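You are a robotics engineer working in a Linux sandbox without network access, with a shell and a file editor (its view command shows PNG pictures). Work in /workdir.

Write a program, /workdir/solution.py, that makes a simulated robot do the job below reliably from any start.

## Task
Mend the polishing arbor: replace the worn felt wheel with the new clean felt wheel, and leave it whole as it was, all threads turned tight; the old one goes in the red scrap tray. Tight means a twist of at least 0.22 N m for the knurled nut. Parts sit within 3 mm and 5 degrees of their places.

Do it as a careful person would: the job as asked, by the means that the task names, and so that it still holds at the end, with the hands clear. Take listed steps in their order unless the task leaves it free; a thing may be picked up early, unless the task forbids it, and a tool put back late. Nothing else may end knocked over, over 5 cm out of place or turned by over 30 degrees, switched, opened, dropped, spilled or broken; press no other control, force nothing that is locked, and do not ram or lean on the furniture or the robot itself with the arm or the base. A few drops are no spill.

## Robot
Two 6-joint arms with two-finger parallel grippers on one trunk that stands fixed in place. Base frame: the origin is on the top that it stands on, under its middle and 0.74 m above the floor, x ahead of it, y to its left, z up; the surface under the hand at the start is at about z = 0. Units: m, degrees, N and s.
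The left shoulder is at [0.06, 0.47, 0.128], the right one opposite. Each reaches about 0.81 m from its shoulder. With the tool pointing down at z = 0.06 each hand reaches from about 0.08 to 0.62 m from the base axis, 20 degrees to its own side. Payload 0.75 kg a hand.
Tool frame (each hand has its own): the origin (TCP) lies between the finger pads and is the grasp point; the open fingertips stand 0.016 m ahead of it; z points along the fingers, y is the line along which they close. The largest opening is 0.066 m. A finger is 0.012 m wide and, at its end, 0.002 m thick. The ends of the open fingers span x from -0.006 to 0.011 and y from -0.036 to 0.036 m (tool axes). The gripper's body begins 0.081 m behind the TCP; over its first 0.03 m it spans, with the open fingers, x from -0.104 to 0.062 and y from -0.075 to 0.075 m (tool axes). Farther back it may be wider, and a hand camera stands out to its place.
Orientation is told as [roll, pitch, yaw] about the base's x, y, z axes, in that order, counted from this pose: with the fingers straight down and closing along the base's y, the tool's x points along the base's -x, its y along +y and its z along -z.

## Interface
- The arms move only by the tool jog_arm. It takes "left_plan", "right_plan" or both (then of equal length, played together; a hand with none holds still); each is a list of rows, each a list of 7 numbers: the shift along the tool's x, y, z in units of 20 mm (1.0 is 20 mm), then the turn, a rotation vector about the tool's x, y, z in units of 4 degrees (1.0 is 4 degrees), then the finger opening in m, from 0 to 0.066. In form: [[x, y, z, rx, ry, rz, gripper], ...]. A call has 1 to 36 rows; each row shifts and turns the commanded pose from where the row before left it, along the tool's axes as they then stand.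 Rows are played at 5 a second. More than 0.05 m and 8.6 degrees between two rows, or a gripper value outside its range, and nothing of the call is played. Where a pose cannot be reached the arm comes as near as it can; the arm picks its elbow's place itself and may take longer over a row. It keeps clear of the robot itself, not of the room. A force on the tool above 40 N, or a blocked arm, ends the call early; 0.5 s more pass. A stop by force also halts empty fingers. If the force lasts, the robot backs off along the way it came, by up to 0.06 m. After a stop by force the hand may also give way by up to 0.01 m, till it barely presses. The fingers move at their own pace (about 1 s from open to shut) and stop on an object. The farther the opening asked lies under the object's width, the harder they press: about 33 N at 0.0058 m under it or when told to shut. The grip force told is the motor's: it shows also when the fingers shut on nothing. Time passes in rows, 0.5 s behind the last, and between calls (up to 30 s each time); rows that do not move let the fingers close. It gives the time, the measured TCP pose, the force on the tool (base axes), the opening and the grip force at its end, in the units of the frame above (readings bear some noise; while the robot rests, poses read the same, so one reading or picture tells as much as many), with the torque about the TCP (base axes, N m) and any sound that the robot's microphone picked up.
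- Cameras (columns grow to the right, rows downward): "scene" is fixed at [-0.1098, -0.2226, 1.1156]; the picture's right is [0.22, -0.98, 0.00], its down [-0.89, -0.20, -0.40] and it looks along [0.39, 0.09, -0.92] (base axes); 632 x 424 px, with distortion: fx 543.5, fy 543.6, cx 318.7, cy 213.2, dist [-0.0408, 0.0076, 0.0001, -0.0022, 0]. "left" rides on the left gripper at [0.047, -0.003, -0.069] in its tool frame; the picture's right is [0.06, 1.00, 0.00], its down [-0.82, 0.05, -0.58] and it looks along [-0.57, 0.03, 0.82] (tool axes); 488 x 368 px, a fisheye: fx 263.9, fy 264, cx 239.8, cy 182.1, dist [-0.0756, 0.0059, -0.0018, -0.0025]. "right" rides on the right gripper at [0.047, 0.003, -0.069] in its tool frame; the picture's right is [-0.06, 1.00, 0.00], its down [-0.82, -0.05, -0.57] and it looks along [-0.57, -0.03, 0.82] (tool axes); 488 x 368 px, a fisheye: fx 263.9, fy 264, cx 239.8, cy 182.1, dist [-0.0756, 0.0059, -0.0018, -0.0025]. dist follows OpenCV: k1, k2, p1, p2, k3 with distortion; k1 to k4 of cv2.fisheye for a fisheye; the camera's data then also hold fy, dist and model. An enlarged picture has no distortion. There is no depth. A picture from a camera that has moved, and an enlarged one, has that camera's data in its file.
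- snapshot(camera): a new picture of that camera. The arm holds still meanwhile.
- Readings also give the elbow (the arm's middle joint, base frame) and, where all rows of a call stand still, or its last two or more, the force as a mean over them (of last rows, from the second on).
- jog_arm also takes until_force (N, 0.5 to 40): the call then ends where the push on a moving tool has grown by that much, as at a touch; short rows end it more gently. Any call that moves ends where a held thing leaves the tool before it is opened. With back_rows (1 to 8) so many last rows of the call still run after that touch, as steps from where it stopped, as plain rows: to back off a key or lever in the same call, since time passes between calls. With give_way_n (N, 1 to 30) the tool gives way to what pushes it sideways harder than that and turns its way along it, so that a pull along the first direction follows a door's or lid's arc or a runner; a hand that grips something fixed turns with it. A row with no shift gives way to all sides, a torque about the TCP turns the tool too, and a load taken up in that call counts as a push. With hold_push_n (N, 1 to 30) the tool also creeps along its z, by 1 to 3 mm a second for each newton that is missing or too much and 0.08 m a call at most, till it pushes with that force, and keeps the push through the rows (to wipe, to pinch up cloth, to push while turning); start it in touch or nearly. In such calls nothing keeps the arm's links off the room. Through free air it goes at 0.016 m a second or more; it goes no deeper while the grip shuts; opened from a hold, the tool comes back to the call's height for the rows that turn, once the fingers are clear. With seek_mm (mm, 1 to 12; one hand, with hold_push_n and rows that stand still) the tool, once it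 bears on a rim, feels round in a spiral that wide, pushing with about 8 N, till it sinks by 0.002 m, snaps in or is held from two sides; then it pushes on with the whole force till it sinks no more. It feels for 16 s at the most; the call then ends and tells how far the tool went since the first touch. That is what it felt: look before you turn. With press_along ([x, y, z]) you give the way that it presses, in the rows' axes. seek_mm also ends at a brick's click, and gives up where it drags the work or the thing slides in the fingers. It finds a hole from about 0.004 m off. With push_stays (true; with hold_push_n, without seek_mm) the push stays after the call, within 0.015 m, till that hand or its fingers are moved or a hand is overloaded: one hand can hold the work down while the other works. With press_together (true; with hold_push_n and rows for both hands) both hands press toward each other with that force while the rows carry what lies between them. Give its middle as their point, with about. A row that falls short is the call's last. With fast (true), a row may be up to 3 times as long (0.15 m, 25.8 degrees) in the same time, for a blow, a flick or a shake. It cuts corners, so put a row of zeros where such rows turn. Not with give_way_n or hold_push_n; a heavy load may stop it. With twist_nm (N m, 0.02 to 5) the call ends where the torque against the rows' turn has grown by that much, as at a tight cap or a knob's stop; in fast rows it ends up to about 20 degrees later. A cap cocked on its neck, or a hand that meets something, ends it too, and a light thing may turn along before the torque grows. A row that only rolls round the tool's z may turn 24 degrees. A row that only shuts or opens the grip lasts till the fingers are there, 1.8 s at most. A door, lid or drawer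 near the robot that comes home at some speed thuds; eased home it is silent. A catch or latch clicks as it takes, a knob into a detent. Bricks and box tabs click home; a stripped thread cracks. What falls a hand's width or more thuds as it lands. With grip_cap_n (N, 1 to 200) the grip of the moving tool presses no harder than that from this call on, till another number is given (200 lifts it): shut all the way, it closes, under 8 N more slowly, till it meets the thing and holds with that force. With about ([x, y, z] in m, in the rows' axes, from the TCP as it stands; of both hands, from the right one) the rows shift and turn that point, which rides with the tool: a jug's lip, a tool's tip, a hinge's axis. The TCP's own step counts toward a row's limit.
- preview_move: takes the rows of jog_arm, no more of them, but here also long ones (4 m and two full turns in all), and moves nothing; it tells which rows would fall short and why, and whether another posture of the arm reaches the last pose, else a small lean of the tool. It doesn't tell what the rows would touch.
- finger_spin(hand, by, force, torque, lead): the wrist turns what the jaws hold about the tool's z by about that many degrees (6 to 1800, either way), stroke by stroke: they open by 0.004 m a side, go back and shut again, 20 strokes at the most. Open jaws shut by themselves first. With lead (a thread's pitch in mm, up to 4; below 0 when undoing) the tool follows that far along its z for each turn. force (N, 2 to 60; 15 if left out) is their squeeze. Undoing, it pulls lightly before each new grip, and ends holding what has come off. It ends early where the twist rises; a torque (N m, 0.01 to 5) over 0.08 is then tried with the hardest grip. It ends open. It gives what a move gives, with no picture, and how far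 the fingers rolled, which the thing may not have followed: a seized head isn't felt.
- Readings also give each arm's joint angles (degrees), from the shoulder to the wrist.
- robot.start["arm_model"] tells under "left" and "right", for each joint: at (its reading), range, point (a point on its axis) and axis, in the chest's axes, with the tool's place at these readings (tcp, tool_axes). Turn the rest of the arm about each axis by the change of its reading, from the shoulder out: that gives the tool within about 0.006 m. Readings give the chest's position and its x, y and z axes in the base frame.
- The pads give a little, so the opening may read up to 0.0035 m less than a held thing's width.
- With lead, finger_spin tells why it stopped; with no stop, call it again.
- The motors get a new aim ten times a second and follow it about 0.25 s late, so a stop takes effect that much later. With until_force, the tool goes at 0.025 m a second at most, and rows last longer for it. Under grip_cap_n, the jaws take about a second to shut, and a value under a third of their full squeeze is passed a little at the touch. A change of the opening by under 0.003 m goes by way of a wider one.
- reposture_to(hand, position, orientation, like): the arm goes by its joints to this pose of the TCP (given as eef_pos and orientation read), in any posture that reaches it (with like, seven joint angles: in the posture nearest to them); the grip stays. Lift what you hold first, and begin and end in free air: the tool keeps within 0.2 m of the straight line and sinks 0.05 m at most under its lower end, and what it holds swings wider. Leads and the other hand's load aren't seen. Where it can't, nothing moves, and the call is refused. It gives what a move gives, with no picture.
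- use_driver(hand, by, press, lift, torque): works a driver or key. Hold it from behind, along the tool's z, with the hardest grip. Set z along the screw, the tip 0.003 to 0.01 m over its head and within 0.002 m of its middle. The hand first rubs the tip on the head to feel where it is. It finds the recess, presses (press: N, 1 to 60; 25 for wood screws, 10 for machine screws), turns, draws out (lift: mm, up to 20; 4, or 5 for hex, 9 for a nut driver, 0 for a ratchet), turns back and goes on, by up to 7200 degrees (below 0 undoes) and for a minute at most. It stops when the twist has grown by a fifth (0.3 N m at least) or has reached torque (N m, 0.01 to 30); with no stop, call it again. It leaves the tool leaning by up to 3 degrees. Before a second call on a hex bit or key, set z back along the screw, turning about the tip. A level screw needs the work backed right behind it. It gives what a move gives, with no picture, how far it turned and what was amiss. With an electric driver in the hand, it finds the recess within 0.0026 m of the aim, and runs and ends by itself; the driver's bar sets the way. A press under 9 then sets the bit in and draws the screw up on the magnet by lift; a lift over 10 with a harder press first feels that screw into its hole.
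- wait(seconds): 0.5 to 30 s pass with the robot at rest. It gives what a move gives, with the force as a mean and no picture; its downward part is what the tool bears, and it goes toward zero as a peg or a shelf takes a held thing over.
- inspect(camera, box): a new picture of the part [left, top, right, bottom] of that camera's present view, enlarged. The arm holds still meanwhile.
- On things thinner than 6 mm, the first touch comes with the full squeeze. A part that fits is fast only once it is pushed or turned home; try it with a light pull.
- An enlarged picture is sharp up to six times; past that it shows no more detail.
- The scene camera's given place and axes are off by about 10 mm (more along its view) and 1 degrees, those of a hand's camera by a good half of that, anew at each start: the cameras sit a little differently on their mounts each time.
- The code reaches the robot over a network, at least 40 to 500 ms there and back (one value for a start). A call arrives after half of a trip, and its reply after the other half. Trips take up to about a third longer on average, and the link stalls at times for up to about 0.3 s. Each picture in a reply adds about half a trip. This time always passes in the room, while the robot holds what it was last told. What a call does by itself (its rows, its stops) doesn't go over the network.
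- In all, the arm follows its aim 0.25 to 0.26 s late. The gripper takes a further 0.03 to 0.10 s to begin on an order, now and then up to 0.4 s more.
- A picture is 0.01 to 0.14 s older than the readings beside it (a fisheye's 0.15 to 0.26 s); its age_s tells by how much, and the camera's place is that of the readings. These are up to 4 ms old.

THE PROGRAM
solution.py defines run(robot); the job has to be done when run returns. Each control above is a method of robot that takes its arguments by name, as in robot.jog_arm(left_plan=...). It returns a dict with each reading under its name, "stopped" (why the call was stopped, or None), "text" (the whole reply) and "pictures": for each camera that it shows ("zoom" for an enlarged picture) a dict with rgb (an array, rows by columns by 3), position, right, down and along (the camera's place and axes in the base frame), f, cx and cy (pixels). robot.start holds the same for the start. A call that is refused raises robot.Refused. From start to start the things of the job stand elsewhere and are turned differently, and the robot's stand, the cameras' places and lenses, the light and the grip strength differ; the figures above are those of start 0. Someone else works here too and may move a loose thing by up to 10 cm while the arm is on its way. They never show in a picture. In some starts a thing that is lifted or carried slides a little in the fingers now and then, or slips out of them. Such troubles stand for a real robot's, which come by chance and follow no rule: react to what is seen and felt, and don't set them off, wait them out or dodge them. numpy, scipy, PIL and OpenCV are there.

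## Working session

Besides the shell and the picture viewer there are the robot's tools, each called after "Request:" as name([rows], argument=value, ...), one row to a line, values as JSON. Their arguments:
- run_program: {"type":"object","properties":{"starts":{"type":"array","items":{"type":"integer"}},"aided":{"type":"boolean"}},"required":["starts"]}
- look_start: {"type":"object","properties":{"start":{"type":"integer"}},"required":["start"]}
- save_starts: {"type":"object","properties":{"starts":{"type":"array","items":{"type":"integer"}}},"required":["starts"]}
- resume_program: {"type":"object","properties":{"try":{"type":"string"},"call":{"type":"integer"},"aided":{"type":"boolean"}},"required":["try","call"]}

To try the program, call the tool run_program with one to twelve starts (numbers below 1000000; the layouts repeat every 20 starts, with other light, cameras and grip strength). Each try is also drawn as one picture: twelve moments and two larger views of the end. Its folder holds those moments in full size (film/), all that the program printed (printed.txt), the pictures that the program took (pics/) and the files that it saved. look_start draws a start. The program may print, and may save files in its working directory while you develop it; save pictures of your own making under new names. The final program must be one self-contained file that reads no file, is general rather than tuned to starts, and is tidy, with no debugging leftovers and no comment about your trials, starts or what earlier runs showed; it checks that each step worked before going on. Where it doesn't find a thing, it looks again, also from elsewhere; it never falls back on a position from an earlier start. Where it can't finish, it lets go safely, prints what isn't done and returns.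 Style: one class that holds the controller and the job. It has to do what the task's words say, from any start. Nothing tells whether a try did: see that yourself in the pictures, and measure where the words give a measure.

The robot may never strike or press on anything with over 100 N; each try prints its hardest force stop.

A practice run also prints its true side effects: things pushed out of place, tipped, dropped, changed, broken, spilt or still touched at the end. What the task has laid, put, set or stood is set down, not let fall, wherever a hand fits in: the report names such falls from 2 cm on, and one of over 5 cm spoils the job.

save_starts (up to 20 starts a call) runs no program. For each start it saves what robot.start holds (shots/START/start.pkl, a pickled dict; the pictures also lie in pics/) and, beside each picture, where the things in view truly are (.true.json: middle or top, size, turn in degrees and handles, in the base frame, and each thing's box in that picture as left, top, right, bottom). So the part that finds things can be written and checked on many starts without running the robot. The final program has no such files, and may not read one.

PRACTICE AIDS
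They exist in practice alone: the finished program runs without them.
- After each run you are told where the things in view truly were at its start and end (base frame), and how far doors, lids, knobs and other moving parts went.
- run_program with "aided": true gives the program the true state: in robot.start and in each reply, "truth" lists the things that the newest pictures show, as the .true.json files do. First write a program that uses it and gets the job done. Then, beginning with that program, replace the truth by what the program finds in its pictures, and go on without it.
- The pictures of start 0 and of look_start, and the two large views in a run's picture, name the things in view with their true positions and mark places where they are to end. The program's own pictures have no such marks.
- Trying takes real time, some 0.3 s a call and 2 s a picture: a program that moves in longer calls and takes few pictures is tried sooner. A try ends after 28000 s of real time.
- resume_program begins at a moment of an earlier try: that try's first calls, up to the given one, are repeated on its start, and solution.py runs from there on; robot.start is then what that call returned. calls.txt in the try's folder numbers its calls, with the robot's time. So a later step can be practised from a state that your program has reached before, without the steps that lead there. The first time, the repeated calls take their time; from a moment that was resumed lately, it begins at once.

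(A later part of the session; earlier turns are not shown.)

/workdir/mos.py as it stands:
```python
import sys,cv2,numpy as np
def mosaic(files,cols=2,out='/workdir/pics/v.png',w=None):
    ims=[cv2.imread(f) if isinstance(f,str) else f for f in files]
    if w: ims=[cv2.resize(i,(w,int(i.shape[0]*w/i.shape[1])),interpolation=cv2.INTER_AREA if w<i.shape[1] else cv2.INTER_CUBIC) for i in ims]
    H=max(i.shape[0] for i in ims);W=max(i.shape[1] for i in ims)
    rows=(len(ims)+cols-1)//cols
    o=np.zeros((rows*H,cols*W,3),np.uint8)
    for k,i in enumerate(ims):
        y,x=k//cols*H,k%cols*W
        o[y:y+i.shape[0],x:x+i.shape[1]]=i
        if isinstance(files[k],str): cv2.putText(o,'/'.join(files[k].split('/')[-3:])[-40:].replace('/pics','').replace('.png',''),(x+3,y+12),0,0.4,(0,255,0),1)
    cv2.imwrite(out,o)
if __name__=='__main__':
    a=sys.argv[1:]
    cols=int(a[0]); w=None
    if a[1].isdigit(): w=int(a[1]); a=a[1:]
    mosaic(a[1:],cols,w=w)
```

```bash
cd /workdir; grep -v "fit v\|CREEP" runs/044_start2/log.txt | awk '/STEP flip/{f=1} f' | cut -c1-200 | head -90
```

```text
STEP flip
#123 222s jog_ar r 2  [ 139.6 -179.3   86.2] [1.3, -0.1, 71.1] F [0.8, -0.1, -4.2] M -0.01 g 0.0658 0.1 
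NOTE nut [ 139.1 -179.6   -1.8] tilt 1.2 yaw 158.0  
   TRUTH [{'name': 'knurled nut', 'centre': [0.142, -0.178, 0.009], 'size': [0.042, 0.042, 0.017], 'yaw': -101.0, 'tilt': 0, 'foot_top_z': [0.0, 0.017]}]
#126 227s jog_ar r 2  [ 140.2 -175.5   51.8] [1.1, 0.2, 71.4] F [-0.2, 1.6, 3.6] M -0.01 g 0.0658 0.0 
NOTE nut [ 139.7 -179.6   -1.1] tilt 1.3 yaw 158.0  
   TRUTH [{'name': 'knurled nut', 'centre': [0.142, -0.178, 0.009], 'size': [0.042, 0.042, 0.017], 'yaw': -101.0, 'tilt': 0, 'foot_top_z': [0.0, 0.017]}]
#129 232s jog_ar r 2  [ 140.7 -176.9   21. ] [0.9, 0.2, 71.3] F [0.7, 2.7, 3.5] M -0.02 g 0.0658 0.0 
NOTE nut [ 139.9 -179.6   -0.6] tilt 1.0 yaw 156.7  
   TRUTH [{'name': 'knurled nut', 'centre': [0.142, -0.178, 0.009], 'size': [0.042, 0.042, 0.017], 'yaw': -101.0, 'tilt': 0, 'foot_top_z': [0.0, 0.017]}]
#140 247s jog_ar r 3  [ 140.1 -178.6   20. ] [1.2, 0.1, 71.6] F [-1.4, -4.2, 1.0] M -0.07 g 0.0413 32.8 
#141 250s jog_ar r 11  [ 139.8 -179.8   88.3] [1.3, 0.2, 71.8] F [-1.1, -2.1, -0.7] M 0.04 g 0.0002 25.5 stopped in row 11 (right hand): the held thing left the tool; the commanded pose is now the mea
Setback: the nut slipped out of the fingers.
RECOVER
== saved recover141 at call 141
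#143 254s jog_ar r 3  [ 138.9 -180.5   88.5] [1.9, 0.5, 72.4] F [1.9, 6.6, -2.7] M -0.03 g 0.0659 0.1 
#144 256s jog_ar r 5  [ 138.5 -182.6  127.3] [2.1, 0.9, 73.2] F [0.3, 1.2, -5.2] M -0.02 g 0.0659 0.0 
NOTE nut [ 149.9 -182.8   -2.2] tilt 1.4 yaw 1.0  
   TRUTH [{'name': 'knurled nut', 'centre': [0.153, -0.181, 0.009], 'size': [0.042, 0.042, 0.017], 'yaw': -92.0, 'tilt': 0, 'foot_top_z': [0.0, 0.017]}]
#147 261s jog_ar r 2  [ 151.  -180.    91.9] [1.5, 0.3, 69.5] F [-0.4, 1.3, 3.8] M 0.01 g 0.0659 0.1 
NOTE nut [ 150.5 -182.6   -1.6] tilt 1.5 yaw 1.4  
   TRUTH [{'name': 'knurled nut', 'centre': [0.153, -0.181, 0.009], 'size': [0.042, 0.042, 0.017], 'yaw': -92.0, 'tilt': 0, 'foot_top_z': [0.0, 0.017]}]
#150 266s jog_ar r 2  [ 151.9 -179.8   50.5] [1.3, 0.7, 69.2] F [-0.3, 0.9, 3.6] M 0.04 g 0.0659 0.0 
NOTE nut [ 150.9 -182.7   -0.9] tilt 1.3 yaw 1.3  
   TRUTH [{'name': 'knurled nut', 'centre': [0.153, -0.181, 0.009], 'size': [0.042, 0.042, 0.017], 'yaw': -92.0, 'tilt': 0, 'foot_top_z': [0.0, 0.017]}]
#153 271s jog_ar r 2  [ 150.1 -181.6   20.1] [0.9, 0.1, 69.2] F [0.4, 0.9, 3.8] M -0.01 g 0.0659 0.0 
NOTE nut [ 151.1 -182.7   -0.1] tilt 0.9 yaw 0.2  
   TRUTH [{'name': 'knurled nut', 'centre': [0.153, -0.181, 0.009], 'size': [0.042, 0.042, 0.017], 'yaw': -92.0, 'tilt': 0, 'foot_top_z': [0.0, 0.017]}]
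#159 280s jog_ar r 3  [ 150.9 -182.6   19.6] [1.1, 0.3, 69.3] F [1.6, 3.2, -0.8] M 0.01 g 0.0403 32.1 
#160 283s jog_ar r 12  [ 149.9 -184.3   88.2] [1.2, 0.4, 69.0] F [-0.3, 1.6, -7.9] M -0.02 g 0.0403 32.8 
#161 285s jog_ar r 6  [ 148.1 -187.   188.1] [1.4, 0.8, 69.1] F [0.2, 0.8, -6.5] M 0.01 g 0.0403 32.1 
#162 288s jog_ar r 8  [   1.1 -211.1  190.6] [1.4, -1.3, 99.4] F [-1.8, 7.4, 1.4] M -0.01 g 0.0403 32.9 
#163 290s jog_ar r 6  [   0.9 -210.2   92.9] [1.3, -1.0, 99.8] F [-0.7, 0.3, 2.8] M 0.02 g 0.0403 33.1 
HOLD True nut mm  -0.3  -0.1   0.5 deg  -0.2   0.1  -0.1 pos [-0.6  0.  20.1]
#167 296s jog_ar r 3  [   1.1 -210.3   36.6] [1.4, -1.0, 99.6] F [-0.5, 1.0, 2.8] M 0.02 g 0.0403 32.4 
LOWER nut 13.8/3(-0.5,-0.3) 10.3/3(-0.1,0.6) 7.5/3(0.3,-0.1) 4.6/3(0.2,0.1) 1.7/3(0.8,0.1) -1.0/8(-0.2,0.0) -1.5/17(-0.6,-0.1)
NOTE nut [  -0.1 -210.8   -1.4] tilt 0.5 yaw 30.6  
   TRUTH [{'name': 'knurled nut', 'centre': [0.005, -0.207, 0.082], 'size': [0.042, 0.042, 0.017], 'yaw': -62.0, 'tilt': 1, 'foot_top_z': [0.073, 0.091]}]
#176 307s jog_ar r 3  [  -0.  -211.4   18.4] [1.5, -1.6, 99.5] F [-1.7, 6.0, 0.2] M 0.03 g 0.0663 0.2 
#177 309s jog_ar r 5  [   0.4 -213.7   55.7] [1.4, -1.3, 99.6] F [-0.3, 0.1, -6.3] M -0.04 g 0.0663 0.0 
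NOTE nut [  -1.  -211.7   -2.2] tilt 1.3 yaw 28.7  
   TRUTH [{'name': 'knurled nut', 'centre': [0.002, -0.208, 0.009], 'size': [0.042, 0.042, 0.017], 'yaw': -62.0, 'tilt': 0, 'foot_top_z': [0.0, 0.017]}]
#180 315s jog_ar r 7  [  -0.4 -215.2  187.8] [1.5, -1.3, 99.5] F [0.9, 0.6, -5.1] M 0.0 g 0.0663 0.0 
#181 319s jog_ar r 17  [  -9.  -210.6  189.7] [0.8, 34.7, 177.2] F [-4.6, 7.0, 1.4] M -0.19 g 0.0663 0.1 
#182 321s jog_ar r 7  [  -7.7 -211.1   69.7] [0.2, 34.5, 176.7] F [-1.6, 0.7, 3.1] M -0.14 g 0.0663 0.0 
NOTE nut [   2.4 -215.7   -5.3] tilt 3.1 yaw 29.6  
   TRUTH [{'name': 'knurled nut', 'centre': [0.002, -0.208, 0.009], 'size': [0.042, 0.042, 0.017], 'yaw': -62.0, 'tilt': 0, 'foot_top_z': [0.0, 0.017]}]
#185 326s jog_ar r 2  [  -5.3 -215.4   34.6] [-4.0, 36.3, 174.0] F [-1.1, 0.7, 3.6] M -0.13 g 0.0663 0.1 
NOTE nut [   2.3 -216.4   -3.9] tilt 0.7 yaw 29.8  
   TRUTH [{'name': 'knurled nut', 'centre': [0.002, -0.208, 0.009], 'size': [0.042, 0.042, 0.017], 'yaw': -62.0, 'tilt': 0, 'foot_top_z': [0.0, 0.017]}]
NOTE nut [   2.  -216.2   -3.2] tilt 0.5 yaw 28.5  
   TRUTH [{'name': 'knurled nut', 'centre': [0.002, -0.208, 0.009], 'size': [0.042, 0.042, 0.017], 'yaw': -62.0, 'tilt': 0, 'foot_top_z': [0.0, 0.017]}]
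#194 340s jog_ar r 3  [  -5.1 -216.2   15.3] [-0.8, 34.4, 176.1] F [-2.2, 4.4, -0.1] M -0.05 g 0.0413 33.4 
#195 341s jog_ar r 3  [  -3.6 -218.5   28.9] [-0.6, 34.2, 176.4] F [-0.2, 1.5, -7.4] M 0.13 g 0.0413 33.3 
#196 346s jog_ar r 18  [   8.5 -215.2   39.1] [-2.7, -51.4, 178.4] F [-2.6, -5.6, 1.4] M -0.05 g 0.0408 32.1 
LOWER nut 9.1/1(0.3,-0.4) 6.6/3(0.4,-1.0) 3.1/4(0.1,-0.7) 1.6/8(0.2,-1.9)
NOTE nut [  -9.4 -214.1   20.7] tilt 86.0 yaw 28.4  
   TRUTH [{'name': 'knurled nut', 'centre': [0.002, -0.208, 0.009], 'size': [0.042, 0.042, 0.017], 'yaw': -62.0, 'tilt': 0, 'foot_top_z': [0.0, 0.017]}]
#202 354s jog_ar r 3  [   8.6 -213.9   29.1] [-2.0, -52.0, 177.6] F [0.6, 0.2, -2.2] M -0.07 g 0.066 0.1 
#203 357s jog_ar r 11  [   9.4 -216.7   45.5] [-0.7, -1.4, 176.6] F [1.1, -4.6, -0.9] M -0.05 g 0.066 0.2 
NOTE nut [ -13.  -216.5   19.1] tilt 89.7 yaw 30.0  
   TRUTH [{'name': 'knurled nut', 'centre': [-0.002, -0.213, 0.021], 'size': [0.042, 0.042, 0.017], 'yaw': -89.0, 'tilt': 90, 'foot_top_z': [-0.002, 0.044]}]
NOTE nut [ -12.6 -215.9   19.6] tilt 89.5 yaw 29.6  
   TRUTH [{'name': 'knurled nut', 'centre': [-0.002, -0.213, 0.021], 'size': [0.042, 0.042, 0.017], 'yaw': -89.0, 'tilt': 90, 'foot_top_z': [-0.002, 0.044]}]
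#218 377s jog_ar r 3  [  -3.7 -215.6   27.8] [-1.0, -2.0, 176.3] F [0.3, 2.1, 1.0] M -0.03 g 0.041 32.9 
#219 378s jog_ar r 3  [  -2.7 -218.6   39.8] [-0.5, -1.8, 176.5] F [0.4, -0.1, -7.4] M -0.05 g 0.041 32.8 
#220 382s jog_ar r 11  [  -7.1 -214.9   38.5] [-2.8, -51.9, 178.5] F [-2.2, -5.1, 1.3] M -0.01 g 0.0401 31.1 
LOWER nut 8.8/1(-0.2,0.1) 6.2/2(-0.4,0.0) 4.3/2(0.3,-1.3) 1.1/3(0.1,-1.6) -2.5/3(0.3,-1.9) -3.5/13(0.5,-2.0)
NOTE nut [ -17.6 -214.2   25.5] tilt 139.6 yaw 30.9  
   TRUTH [{'name': 'knurled nut', 'centre': [-0.002, -0.213, 0.021], 'size': [0.042, 0.042, 0.017], 'yaw': -89.0, 'tilt': 90, 'foot_top_z': [-0.002, 0.044]}]
#228 392s jog_ar r 3  [  -5.4 -213.6   23.9] [-2.3, -52.1, 177.9] F [-0.3, 0.5, -3.4] M 0.06 g 0.0661 0.0 
#229 395s jog_ar r 11  [  -5.9 -217.1   47.2] [-0.8, -1.5, 176.3] F [1.6, -6.6, -0.8] M -0.04 g 0.0661 0.1 
NOTE nut [  -9.  -221.8   -3. ] tilt 1.2 yaw 0.8  UPTURNED
   TRUTH [{'name': 'knurled nut', 'centre': [-0.006, -0.217, 0.009], 'size': [0.042, 0.042, 0.017], 'yaw': -101.0, 'tilt': 180, 'foot_top_z': [0.0, 0.017]}]
flip right False -> True tilt 1
== saved flip at call 232
STEP flip
#233 403s jog_ar r 7  [  -6.  -217.6  187.4] [-0.6, -1.4, 176.3] F [0.3, 1.1, -4.7] M 0.01 g 0.0661 0.1 
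#234 405s jog_ar r 8  [ -16.9 -222.2  189.9] [0.7, 34.7, 176.9] F [4.8, -5.1, -2.9] M 0.08 g 0.0661 0.1 
#235 408s jog_ar r 7  [ -16.5 -218.2   68. ] [0.0, 34.5, 176.5] F [-1.3, 0.6, 3.7] M -0.11 g 0.0661 0.0 
NOTE nut [  -6.1 -225.6   -6.3] tilt 0.9 yaw -2.0  UPTURNED
   TRUTH [{'name': 'knurled nut', 'centre': [-0.006, -0.217, 0.009], 'size': [0.042, 0.042, 0.017], 'yaw': -101.0, 'tilt': 180, 'foot_top_z': [0.0, 0.017]}]
#238 413s jog_ar r 2  [ -11.8 -224.2   33.8] [-0.5, 34.6, 176.3] F [-1.6, 0.4, 4.5] M -0.09 g 0.0661 0.1 
NOTE nut [  -5.5 -225.6   -5.5] tilt 0.9 yaw -5.3  UPTURNED
   TRUTH [{'name': 'knurled nut', 'centre': [-0.006, -0.217, 0.009], 'size': [0.042, 0.042, 0.017], 'yaw': -101.0, 'tilt': 180, 'foot_top_z': [0.0, 0.017]}]
NOTE nut [  -5.7 -225.6   -4.6] tilt 0.9 yaw -9.3  UPTURNED
   TRUTH [{'name': 'knurled nut', 'centre': [-0.006, -0.217, 0.009], 'size': [0.042, 0.042, 0.017], 'yaw': -101.0, 'tilt': 180, 'foot_top_z': [0.0, 0.017]}]
#249 429s jog_ar r 3  [ -12.7 -224.6   14.2] [-0.6, 34.6, 176.2] F [2.7, -1.9, -0.1] M 0.11 g 0.0399 32.7 
#250 430s jog_ar r 3  [ -11.6 -226.4   26. ] [0.2, 35.0, 176.6] F [0.2, 0.6, -7.3] M 0.13 g 0.0399 32.7 
#251 435s jog_ar r 18  [   0.2 -222.4   38.7] [-3.4, -51.6, 179.2] F [-2.1, -6.6, -0.3] M -0.14 g 0.0398 32.5 
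```

```bash
cd /workdir; for s in 0 2 5 11 217 224; do echo "=== $s"; grep -v "fit v\|CREEP\|== saved" runs/044_start$s/log.txt | awk '/STEP flip/{f=1} f' | sed -e "s/.*'centre': \(\[[^]]*\]\).*'tilt': \([0-9]*\).*/   T \1 \2/" | grep -B5 "^Setback" | cut -c1-150 | sed -e 's/jog_ar //; s/ M -\?[0-9.]*//' ; done | head -150
```

```text
=== 0
#309 447s l 6  [  2.2 211.5  89. ] [0.7, 2.8, -109.1] F [-0.2, -1.0, 2.8] g 0.0403 32.5 
HOLD True nut mm  -0.1  -0.3   0.3 deg   0.3  -0.1   0.5 pos [ 1.1  0.1 20. ]
#313 451s l 3  [  2.4 209.8  33. ] [0.6, 2.4, -109.3] F [-0.9, -0.8, 4.4] g 0.0403 0.0 
#314 452s l 1  [  2.5 209.5  31.3] [0.1, 2.3, -109.5] F [0.1, 2.0, 2.4] g 0.0002 24.3 stopped in row 1 (left hand): the held thing left
LOWER nut 
Setback: the nut slipped out of the fingers.
--
NOTE nut [  0.6 207.5   4.2] tilt 1.1 yaw -27.0  
   T [-0.009, 0.21, 0.009] 0
#469 680s l 3  [ -6.  208.2  21.4] [-3.1, 37.6, 171.8] F [-4.6, -5.0, 0.0] g 0.0414 32.2 
#470 681s l 3  [ -4.4 209.9  33.4] [-3.6, 37.8, 171.5] F [0.5, 0.3, -7.2] g 0.0414 32.7 
#471 685s l 18  [  3.2 210.2  32.5] [-3.3, -39.5, 175.7] F [1.9, -6.0, -4.2] g 0.0 24.2 stopped in row 16 (left hand): the held thing l
Setback: the nut slipped out of the fingers.
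--
NOTE nut [-16.  206.6   4.2] tilt 0.9 yaw -29.1  
   T [-0.025, 0.21, 0.009] 0
#496 719s l 3  [-21.6 207.5  20.5] [-3.2, 37.4, 171.9] F [0.6, -0.1, 0.9] g 0.0411 32.5 
#497 720s l 3  [-21.9 208.6  35.5] [-3.1, 37.5, 171.9] F [0.4, -1.3, -6.7] g 0.0411 32.5 
#498 725s l 18  [ -9.6 202.8  39.1] [-0.9, -48.5, 174.8] F [0.0, -1.5, 1.1] g 0.0 25.5 stopped in row 18 (left hand): the held thing le
Setback: the nut slipped out of the fingers.
--
LOWER nut 8.6/1(-0.1,-1.0) 4.8/2(0.2,-1.0) 1.7/1(0.1,-1.0) 0.9/5(0.4,-0.4) 0.5/12(-0.2,1.0)
NOTE nut [-39.3 191.2  19.6] tilt 85.8 yaw -26.8  
   T [-0.037, 0.195, 0.009] 0
#531 771s l 3  [-21.9 191.4  25.7] [-3.6, -49.4, 176.9] F [0.7, -1.4, -3.2] g 0.0659 0.1 
#532 774s l 11  [-20.  193.4  42.4] [-2.9, 0.7, 174.0] F [1.0, 4.9, -1.8] g 0.0659 0.0 
Setback: the nut does not lie as it was put.
--
#590 854s l 2  [167.8  54.8  16.8] [2.0, 1.9, -82.1] F [0.4, -1.8, 2.8] g 0.0656 0.1 
NOTE nut [166.6  55.7  -1.2] tilt 0.8 yaw 2.3  UPTURNED
   T [0.161, 0.053, 0.009] 180
#597 862s l 3  [166.7  55.5  16. ] [1.9, 1.9, -82.4] F [2.0, -8.7, -0.5] g 0.04 33.4 
#598 865s l 12  [165.9  57.9  78. ] [2.0, 2.0, -82.1] F [0.3, -0.9, 2.9] g 0.0 21.7 stopped in row 11 (left hand): the held thing left t
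Setback: the nut slipped out of the fingers.
=== 2
#129 232s r 2  [ 140.7 -176.9   21. ] [0.9, 0.2, 71.3] F [0.7, 2.7, 3.5] g 0.0658 0.0 
NOTE nut [ 139.9 -179.6   -0.6] tilt 1.0 yaw 156.7  
   T [0.142, -0.178, 0.009] 0
#140 247s r 3  [ 140.1 -178.6   20. ] [1.2, 0.1, 71.6] F [-1.4, -4.2, 1.0] g 0.0413 32.8 
#141 250s r 11  [ 139.8 -179.8   88.3] [1.3, 0.2, 71.8] F [-1.1, -2.1, -0.7] g 0.0002 25.5 stopped in row 11 (right hand): the held thin
Setback: the nut slipped out of the fingers.
--
#285 493s r 7  [  -9.7 -233.3  188.4] [-0.3, -1.6, 176.6] F [0.3, 0.9, -5.7] g 0.0658 0.2 
#286 495s r 8  [ -14.  -236.3  189.5] [0.1, 34.5, 176.7] F [4.4, -5.1, -2.2] g 0.0658 0.1 
#287 498s r 7  [ -13.4 -234.4   68.7] [0.0, 34.1, 176.7] F [-1.6, 0.3, 4.3] g 0.0658 0.1 
NOTE nut [ -37.2 -286.8   -4.9] tilt 1.5 yaw 6.5  
   T [-0.037, -0.278, 0.009] 0
Setback: the nut does not lie as it was put.
=== 5
#122 214s r 2  [  38.3 -198.1   22.4] [1.4, -0.4, 93.7] F [0.7, 1.9, 3.7] g 0.0662 0.0 
NOTE nut [  39.4 -200.    -0.9] tilt 0.9 yaw 165.8  
   T [0.042, -0.199, 0.009] 0
#128 223s r 3  [  39.5 -198.9   19.7] [1.3, -0.3, 93.8] F [-0.4, -2.2, 0.0] g 0.0411 32.3 
#129 227s r 12  [  38.  -201.1   86.5] [1.4, 0.3, 93.7] F [-0.5, -0.4, 1.3] g 0.0003 23.6 stopped in row 12 (right hand): the held thin
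Setback: the nut slipped out of the fingers.
--
   T [-0.004, -0.239, 0.009] 180
#327 547s r 3  [   2.  -245.4   29.1] [-2.1, -52.0, -179.3] F [-0.2, -0.5, -3.1] g 0.0657 0.0 
#328 550s r 11  [   2.1 -249.    47.7] [-1.0, -1.8, 179.2] F [2.2, -5.6, -1.1] g 0.0657 0.1 
NOTE nut [ -17.4 -250.6   20.1] tilt 88.7 yaw 8.3  UPTURNED
   T [-0.006, -0.247, 0.021] 90
Setback: the nut does not lie as it was put.
=== 11
#227 357s l 3  [ 25.5 203.2  35.3] [-3.9, -50.9, -174.1] F [0.5, 0.6, -2.4] g 0.0663 0.1 
#228 360s l 11  [ 25.  207.9  48.4] [-3.1, -0.8, -177.4] F [2.3, 5.1, -1.4] g 0.0663 0.0 
#238 376s l 2  [ 11.5 205.3  94.7] [-2.6, -0.7, -177.1] F [0.1, -0.3, -5.2] g 0.0663 0.0 
NOTE nut [ 63.  210.   -0.9] tilt 2.8 yaw 0.1  
   T [0.048, 0.2, 0.009] 0
Setback: the nut does not lie as it was put.
=== 217
   T [0.006, 0.198, 0.009] 180
#225 361s l 3  [ 21.4 195.3  32.9] [-1.7, -50.1, -176.8] F [0.8, -1.5, -2.3] g 0.066 0.0 
#226 364s l 11  [ 20.2 201.4  46.4] [-2.1, -0.1, -178.3] F [0.9, 5.1, -2.0] g 0.066 0.0 
NOTE nut [ 53.5 200.3  -0.5] tilt 2.2 yaw 2.1  
   T [0.044, 0.195, 0.009] 0
Setback: the nut does not lie as it was put.
--
#254 412s l 2  [  8.8 236.1  21.3] [0.8, 1.2, -89.3] F [0.5, -1.9, 4.3] g 0.066 0.1 
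NOTE nut [  7.  239.1  -0.3] tilt 0.9 yaw 7.3  
   T [-0.001, 0.235, 0.009] 0
#260 420s l 3  [  5.5 237.3  20.7] [0.4, 1.3, -89.5] F [0.0, -2.1, 0.1] g 0.0403 32.9 
#261 423s l 12  [  3.1 240.9  88.4] [0.7, 1.4, -89.5] F [1.2, -0.8, 0.2] g 0.0 25.4 stopped in row 12 (left hand): the held thing left t
Setback: the nut slipped out of the fingers.
--
#305 496s l 3  [-15.8 233.9  42. ] [-1.3, -0.4, -178.3] F [1.0, -0.9, 4.5] g 0.0657 0.1 
NOTE nut [-22.  236.5   4.7] tilt 53.9 yaw -6.5  
   T [-0.02, 0.233, 0.009] 0
NOTE nut [-12.5 235.9   1. ] tilt 1.1 yaw 0.7  
   T [-0.02, 0.233, 0.009] 0
Setback: the nut does not lie as it was put.
--
NOTE nut [ -9.6 233.    3.3] tilt 3.0 yaw -1.0  
   T [-0.02, 0.233, 0.009] 0
#336 546s l 3  [-18.7 232.7  23. ] [-0.2, 38.2, -178.3] F [0.8, 1.2, -0.8] g 0.0403 32.8 
#337 548s l 3  [-17.9 233.3  36.1] [-0.4, 38.3, -178.6] F [1.4, 1.0, -7.9] g 0.0403 32.3 
#338 552s l 18  [ -6.6 232.   38.9] [-2.2, -49.9, -176.9] F [0.8, -0.7, -0.9] g 0.0001 25.9 stopped in row 18 (left hand): the held thi
Setback: the nut slipped out of the fingers.
--
NOTE nut [-19.9 214.6  20.8] tilt 88.9 yaw 10.7  UPTURNED
   T [-0.019, 0.211, 0.021] 90
#434 704s l 3  [-15.8 214.2  30. ] [-1.7, -0.3, -178.4] F [-0.8, -4.3, 1.4] g 0.0405 32.0 
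#435 706s l 3  [-14.7 218.5  41.1] [-2.5, -0.1, -178.4] F [0.1, 0.4, -7.0] g 0.0405 32.4 
#436 709s l 11  [-13.9 210.8  39.6] [-0.4, -49.5, -177.5] F [0.2, 1.0, -0.9] g 0.0001 26.3 stopped in row 11 (left hand): the held thing
Setback: the nut slipped out of the fingers.
=== 224
#144 240s l 7  [ -3.1 211.4 185.8] [0.7, 1.1, -101.3] F [-0.9, -0.1, -6.0] g 0.0662 0.0 head pan, tilt: [-5.5, 54.9]
#145 245s l 17  [ -7.9 209.5 188.4] [0.2, 37.5, -178.3] F [-4.9, -7.1, 1.1] g 0.0662 0.0 head pan, tilt: [-5.5, 54.9]
#146 247s l 7  [ -5.6 207.5  67. ] [0.8, 37.8, -177.3] F [-1.9, -1.2, 3.6] g 0.0662 0.0 head pan, tilt: [-5.5, 54.9]
NOTE nut [ 43.2 273.7  -2.8] tilt 3.4 yaw 97.4  
   T [0.04, 0.283, 0.009] 0
Setback: the nut does not lie as it was put.
--
#298 490s l 8  [  1.6 189.4 186.6] [-2.2, 1.4, -179.1] F [-0.5, -0.3, -4.4] g 0.0659 0.1 head pan, tilt: [-5.5, 54.9]
#299 493s l 8  [  3.2 177.3 186.3] [0.4, 37.5, -178.0] F [5.1, 4.3, -2.2] g 0.0659 0.2 head pan, tilt: [-5.5, 54.9]
#300 495s l 7  [  4.1 172.3  68. ] [0.7, 37.4, -177.8] F [-2.1, -1.4, 4.3] g 0.0659 0.1 head pan, tilt: [-5.5, 54.9]
NOTE nut [ 11.1 170.    1.2] tilt 1.8 yaw -2.5  
   T [0.009, 0.177, 0.009] 0
Setback: the nut does not lie as it was put.
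--
#317 527s l 6  [  8.7 177.2 182.3] [1.2, 1.4, -97.8] F [0.6, -0.5, -5.2] g 0.0414 32.4 head pan, tilt: [-5.5, 54.9]
#318 528s l 2  [ -3.2 209.7 188.9] [1.0, 1.3, -101.8] F [-1.6, -7.1, 1.2] g 0.0414 32.8 head pan, tilt: [-5.5, 54.9]
#319 530s l 6  [  1.8 209.   90.3] [1.0, 1.2, -101.3] F [-0.6, -1.4, 2.9] g 0.0414 32.7 head pan, tilt: [-5.5, 54.9]
HOLD True nut mm  -0.2  -0.0   0.1 deg   0.0  -0.0   0.1 pos [ 0.4  0.1 19.3]
#323 536s l 3  [ -2.3 209.7  32.2] [1.3, 1.3, -101.6] F [-2.7, -3.2, 5.2] g 0.0 22.6 head pan, tilt: [-5.5, 54.9]
Setback: the nut slipped out of the fingers.
```

```bash
cd /workdir; grep -v "CREEP\|== saved" runs/044_start11/log.txt | sed -e "s/.*'centre': \(\[[^]]*\]\).*'tilt': \([0-9]*\).*/   T \1 \2/" | awk '/^Setback/{f=1} f' | grep -v "fit v" | cut -c1-140 | head -50; grep "fit v" runs/044_start11/log.txt | awk '{print $2}' | uniq -c | tail -40 | tr '\n' ' '
```

```text
Setback: the nut does not lie as it was put.
RECOVER
#245 386s jog_ar l 3  [ 10.6 204.4  96.9] [-2.3, -0.8, -177.1] F [-0.6, -3.3, -1.1] M 0.0 g 0.0663 0.1 
#246 388s jog_ar l 5  [ 10.6 204.7 136.1] [-2.6, -0.8, -177.2] F [0.3, -1.6, -6.0] M -0.05 g 0.0663 0.0 
NOTE nut [ 64.  209.4   0.2] tilt 3.6 yaw -0.3  
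   T [0.048, 0.2, 0.009] 0
#249 392s jog_ar l 3  [ 10.6 204.7 190.6] [-2.8, -0.8, -177.3] F [0.3, -1.1, -4.7] M 0.05 g 0.0663 0.0 
#250 397s jog_ar l 19  [ 59.8 206.6 195.3] [-0.7, 6.2, -87.0] F [0.4, 5.5, -2.5] M -0.01 g 0.0663 0.1 
#251 399s jog_ar l 6  [ 62.6 202.1  95.6] [-0.5, 5.7, -86.6] F [0.0, -0.8, 3.1] M 0.05 g 0.0663 0.0 
NOTE nut [ 61.5 209.5  -0.8] tilt 1.4 yaw 0.1  
   T [0.048, 0.2, 0.009] 0
#254 403s jog_ar l 2  [ 61.2 205.2  53.9] [0.6, 2.9, -86.2] F [-0.1, -1.6, 3.7] M 0.06 g 0.0663 0.1 
NOTE nut [ 60.2 208.6  -1.2] tilt 1.2 yaw 1.3  
   T [0.048, 0.2, 0.009] 0
#257 408s jog_ar l 2  [ 58.6 206.9  21.8] [0.6, 2.5, -86.4] F [1.6, -1.3, 4.2] M -0.09 g 0.0663 0.1 
NOTE nut [ 59.2 208.3  -0.6] tilt 1.1 yaw 2.6  
   T [0.048, 0.2, 0.009] 0
#268 420s jog_ar l 3  [ 57.1 206.5  21.7] [0.3, 2.6, -86.4] F [0.7, 0.7, 2.0] M -0.04 g 0.0398 32.4 
#269 423s jog_ar l 11  [ 57.3 208.8  87.6] [0.4, 3.5, -86.5] F [0.7, -0.7, -7.0] M -0.05 g 0.0398 33.2 
#270 425s jog_ar l 6  [ 56.3 210.8 188.7] [0.3, 4.4, -86.9] F [0.7, -1.3, -6.8] M 0.0 g 0.0398 32.9 
#271 426s jog_ar l 3  [ -3.  210.7 190.7] [-1.4, 3.1, -100.4] F [1.9, 6.6, -4.6] M -0.01 g 0.0398 32.7 
#272 428s jog_ar l 6  [ -1.1 207.5  95.6] [-1.3, 2.3, -100.4] F [0.2, -0.3, 3.4] M 0.05 g 0.0398 32.3 
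HOLD True nut mm   0.9  -0.4   0.0 deg   0.1   0.3  -0.8 pos [ 1.4  0.  20.1]
#276 434s jog_ar l 3  [ -1.6 206.3  38.3] [-1.2, 2.3, -100.3] F [0.6, -1.1, 2.9] M -0.03 g 0.0398 32.9 
LOWER nut 11.7/-0(-0.1,0.4) 10.6/2(0.2,0.3) 6.2/1(0.2,-0.0) 3.9/2(0.2,-0.2) 0.8/3(0.1,0.4) -0.3/13(-0.4,0.4)
NOTE nut [  0.3 210.9  -0.3] tilt 0.3 yaw -10.7  
   T [-0.012, 0.201, 0.081] 2
#284 443s jog_ar l 3  [ -1.6 208.5  22.1] [-1.4, 1.9, -100.4] F [-0.3, 3.9, -0.6] M -0.04 g 0.066 0.0 
#285 444s jog_ar l 5  [ -0.7 211.5  59.5] [-1.4, 2.6, -100.3] F [0.4, -0.5, -6.8] M 0.04 g 0.066 0.1 
NOTE nut [  2.  211.3  -0.4] tilt 1.5 yaw -10.4  
   T [-0.012, 0.202, 0.009] 0
#288 450s jog_ar l 7  [ -3.5 213.  190.2] [-1.4, 2.6, -100.7] F [0.0, -1.0, -5.6] M -0.01 g 0.066 0.1 
#289 454s jog_ar l 17  [ -7.5 210.1 192.5] [-3.2, 36.4, -179.3] F [-4.8, -6.2, 2.1] M 0.12 g 0.066 0.0 
#290 456s jog_ar l 7  [ -5.8 209.5  72.1] [-3.0, 36.7, -179.3] F [-2.0, 0.3, 4.2] M 0.14 g 0.066 0.1 
NOTE nut [  7.4 205.2   5.2] tilt 4.3 yaw -10.2  
   T [-0.012, 0.202, 0.009] 0
#293 460s jog_ar l 2  [ -1.1 203.5  45.9] [-2.9, 39.7, -178.9] F [-1.9, -0.5, 3.7] M 0.14 g 0.066 0.0 
NOTE nut [  5.6 205.3   5.2] tilt 4.6 yaw -6.0  
   T [-0.012, 0.202, 0.009] 0
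NOTE nut [  4.3 205.9   6. ] tilt 4.4 yaw -5.2  
   T [-0.012, 0.202, 0.009] 0
#303 474s jog_ar l 3  [ -4.  205.7  26.9] [1.6, 37.4, -176.4] F [-2.2, -2.7, 0.0] M 0.04 g 0.0413 32.9 
#304 475s jog_ar l 3  [ -3.  207.6  39.7] [1.3, 37.5, -176.3] F [1.3, -1.3, -7.8] M -0.13 g 0.0413 33.1 
#305 479s jog_ar l 18  [ 10.9 200.   43.1] [-2.0, -50.1, -175.9] F [-3.7, 5.8, 0.1] M -0.01 g 0.0413 32.7 
LOWER nut 12.6/2(0.9,3.7) 9.2/2(-0.0,1.4) 7.1/12(-0.0,1.2)
NOTE nut [ -7.9 204.8  27. ] tilt 85.9 yaw -5.6  
   T [-0.012, 0.202, 0.009] 0
#310 485s jog_ar l 3  [  9.3 203.2  37. ] [-3.4, -50.9, -174.6] F [-0.6, 0.2, -1.0] M 0.08 g 0.0657 0.2 
#311 488s jog_ar l 11  [  9.3 209.   47.2] [-3.3, -0.6, -177.2] F [1.6, 6.0, -0.9] M 0.05 g 0.0657 0.1 
#322 506s jog_ar l 2  [  0.6 205.1  96.7] [-2.7, -0.6, -177.3] F [0.2, 0.4, -5.4] M 0.04 g 0.0657 0.1 
      3 v346      12 v348      12 v349      12 v350      12 v351       1 v354      12 v355       1 v354      12 v356       2 v354      12 v357      12 v358      12 v359      12 v360       1 v364      12 v365       1 v364      12 v366      12 v367      12 v368       2 v371      12 v372       2 v371      12 v373      12 v374      12 v375       2 v378      12 v379      12 v380      12 v381       1 v384       4 v385       1 v384       4 v386       1 v384       4 v387       1 v384       4 v388       1 v384       4 v389 
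```

```bash
cd /workdir; ls runs/044_start11/v31*.png runs/044_start11/v32[0-9]*.png; python3 mos.py 4 380 $(ls runs/044_start11/v31[2-9]*.png runs/044_start11/v32[0-7]*.png | head -12); grep "fit v31[2-9]" runs/044_start11/log.txt | head -30 | cut -c1-150
```

```text
runs/044_start11/v314_left.png
runs/044_start11/v315_left.png
runs/044_start11/v316_left.png
runs/044_start11/v317_left.png
runs/044_start11/v318_left.png
runs/044_start11/v319_left.png
runs/044_start11/v320_left.png
runs/044_start11/v321_left.png
runs/044_start11/v324_left.png
runs/044_start11/v325_left.png
runs/044_start11/v326_left.png
runs/044_start11/v327_left.png
runs/044_start11/v328_left.png
runs/044_start11/v329_left.png
   fit v314 0.07 hole:0.15 face:0.05 fill 1.00 moved mm   2.7   0.7   7.6 deg  -6.2   0.8  -0.2
   fit v314 0.42 hole:0.20 face:0.48 fill 1.00 moved mm  -1.9   0.1  -7.1 deg  -6.7   4.1   0.9
   fit v314 0.07 hole:0.15 face:0.05 fill 1.00 moved mm   2.7   0.7   7.6 deg  -6.2   0.8  -0.2
   fit v314 0.19 hole:0.26 face:0.17 fill 1.00 moved mm   0.9   1.2   2.9 deg   5.0   5.2   0.9
   fit v314 0.16 boss:0.31 face:0.05 fill 1.00 moved mm   0.3  -0.2  -0.2 deg  -4.5  -1.3   0.5
   fit v314 0.20 boss:0.33 face:0.09 fill 1.00 moved mm   3.0   2.0   5.6 deg  -6.1   1.1   0.3
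   fit v314 0.16 boss:0.31 face:0.05 fill 1.00 moved mm   0.3  -0.2  -0.2 deg  -4.5  -1.3   0.5
   fit v314 0.21 boss:0.34 face:0.10 fill 1.00 moved mm   1.3  -1.0   1.7 deg  10.4   0.3   3.2
   fit v314 0.32 boss:0.14 face:0.46 fill 1.00 moved mm   0.1  -0.5  -0.3 deg  -1.7  -0.4   0.6
   fit v314 0.33 boss:0.16 face:0.46 fill 1.00 moved mm   2.7  -0.4   2.7 deg  -0.6  -3.3   0.8
   fit v314 0.32 boss:0.14 face:0.46 fill 1.00 moved mm   0.1  -0.5  -0.3 deg  -1.7  -0.4   0.6
   fit v314 0.33 boss:0.17 face:0.46 fill 1.00 moved mm  -0.1  -0.1  -0.1 deg   5.2  -0.2   0.8
   fit v315 0.12 hole:0.25 face:0.07 fill 1.00 moved mm  -0.9  -2.6  12.4 deg  -0.7   3.4   5.6
   fit v315 0.28 face:0.39 fill 0.99 moved mm  20.3   6.8  23.1 deg   1.8 -10.7  21.4
   fit v316 0.18 face:0.18 fill 1.00 moved mm   2.4   4.0   4.0 deg  -8.0  13.8  -3.0
   fit v316 0.24 face:0.24 fill 1.00 moved mm  20.3   6.3  14.1 deg -14.7  36.2 -14.5
   fit v316 0.18 face:0.18 fill 1.00 moved mm   2.4   4.0   4.0 deg  -8.0  13.8  -3.0
   fit v316 0.00  fill 1.00 moved mm   0.0   0.0   0.0 deg   0.0   0.0   0.0
   fit v316 0.04 boss:0.02 face:0.05 fill 1.00 moved mm   0.1  -0.8  -2.3 deg  -3.0  -6.0  -2.6
   fit v316 0.22 boss:0.10 face:0.35 fill 1.00 moved mm  34.5   0.1  19.8 deg -16.2  29.3  -7.5
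   fit v316 0.04 boss:0.02 face:0.05 fill 1.00 moved mm   0.1  -0.8  -2.3 deg  -3.0  -6.0  -2.6
   fit v316 0.21 boss:0.23 face:0.18 fill 1.00 moved mm  36.8  -4.3  23.6 deg -13.4  30.2 -11.9
   fit v316 0.13 boss:0.07 face:0.20 fill 1.00 moved mm   8.3  -4.4   5.7 deg  -4.9  -3.8   5.3
   fit v316 0.21 boss:0.13 face:0.31 fill 1.00 moved mm  18.9  -9.7  12.9 deg -16.7  -6.9  -2.3
   fit v316 0.13 boss:0.07 face:0.20 fill 1.00 moved mm   8.3  -4.4   5.7 deg  -4.9  -3.8   5.3
   fit v316 0.21 boss:0.10 face:0.32 fill 1.00 moved mm  15.5  -6.5  10.2 deg   4.6  -5.6   2.1
   fit v315 0.50 hole:0.25 face:0.60 fill 0.94 moved mm -11.5  -2.1 -27.9 deg   1.2  -3.5   2.1
   fit v317 0.30 hole:0.22 face:0.32 fill 1.00 moved mm  -0.5  -0.2  -2.1 deg   3.0  -0.0   1.4
   fit v317 0.35 hole:0.21 face:0.39 fill 1.00 moved mm  -1.9   1.0  -7.7 deg  -2.1  -2.8  -0.4
   fit v317 0.30 hole:0.22 face:0.32 fill 1.00 moved mm  -0.5  -0.2  -2.1 deg   3.0  -0.0   1.4
```

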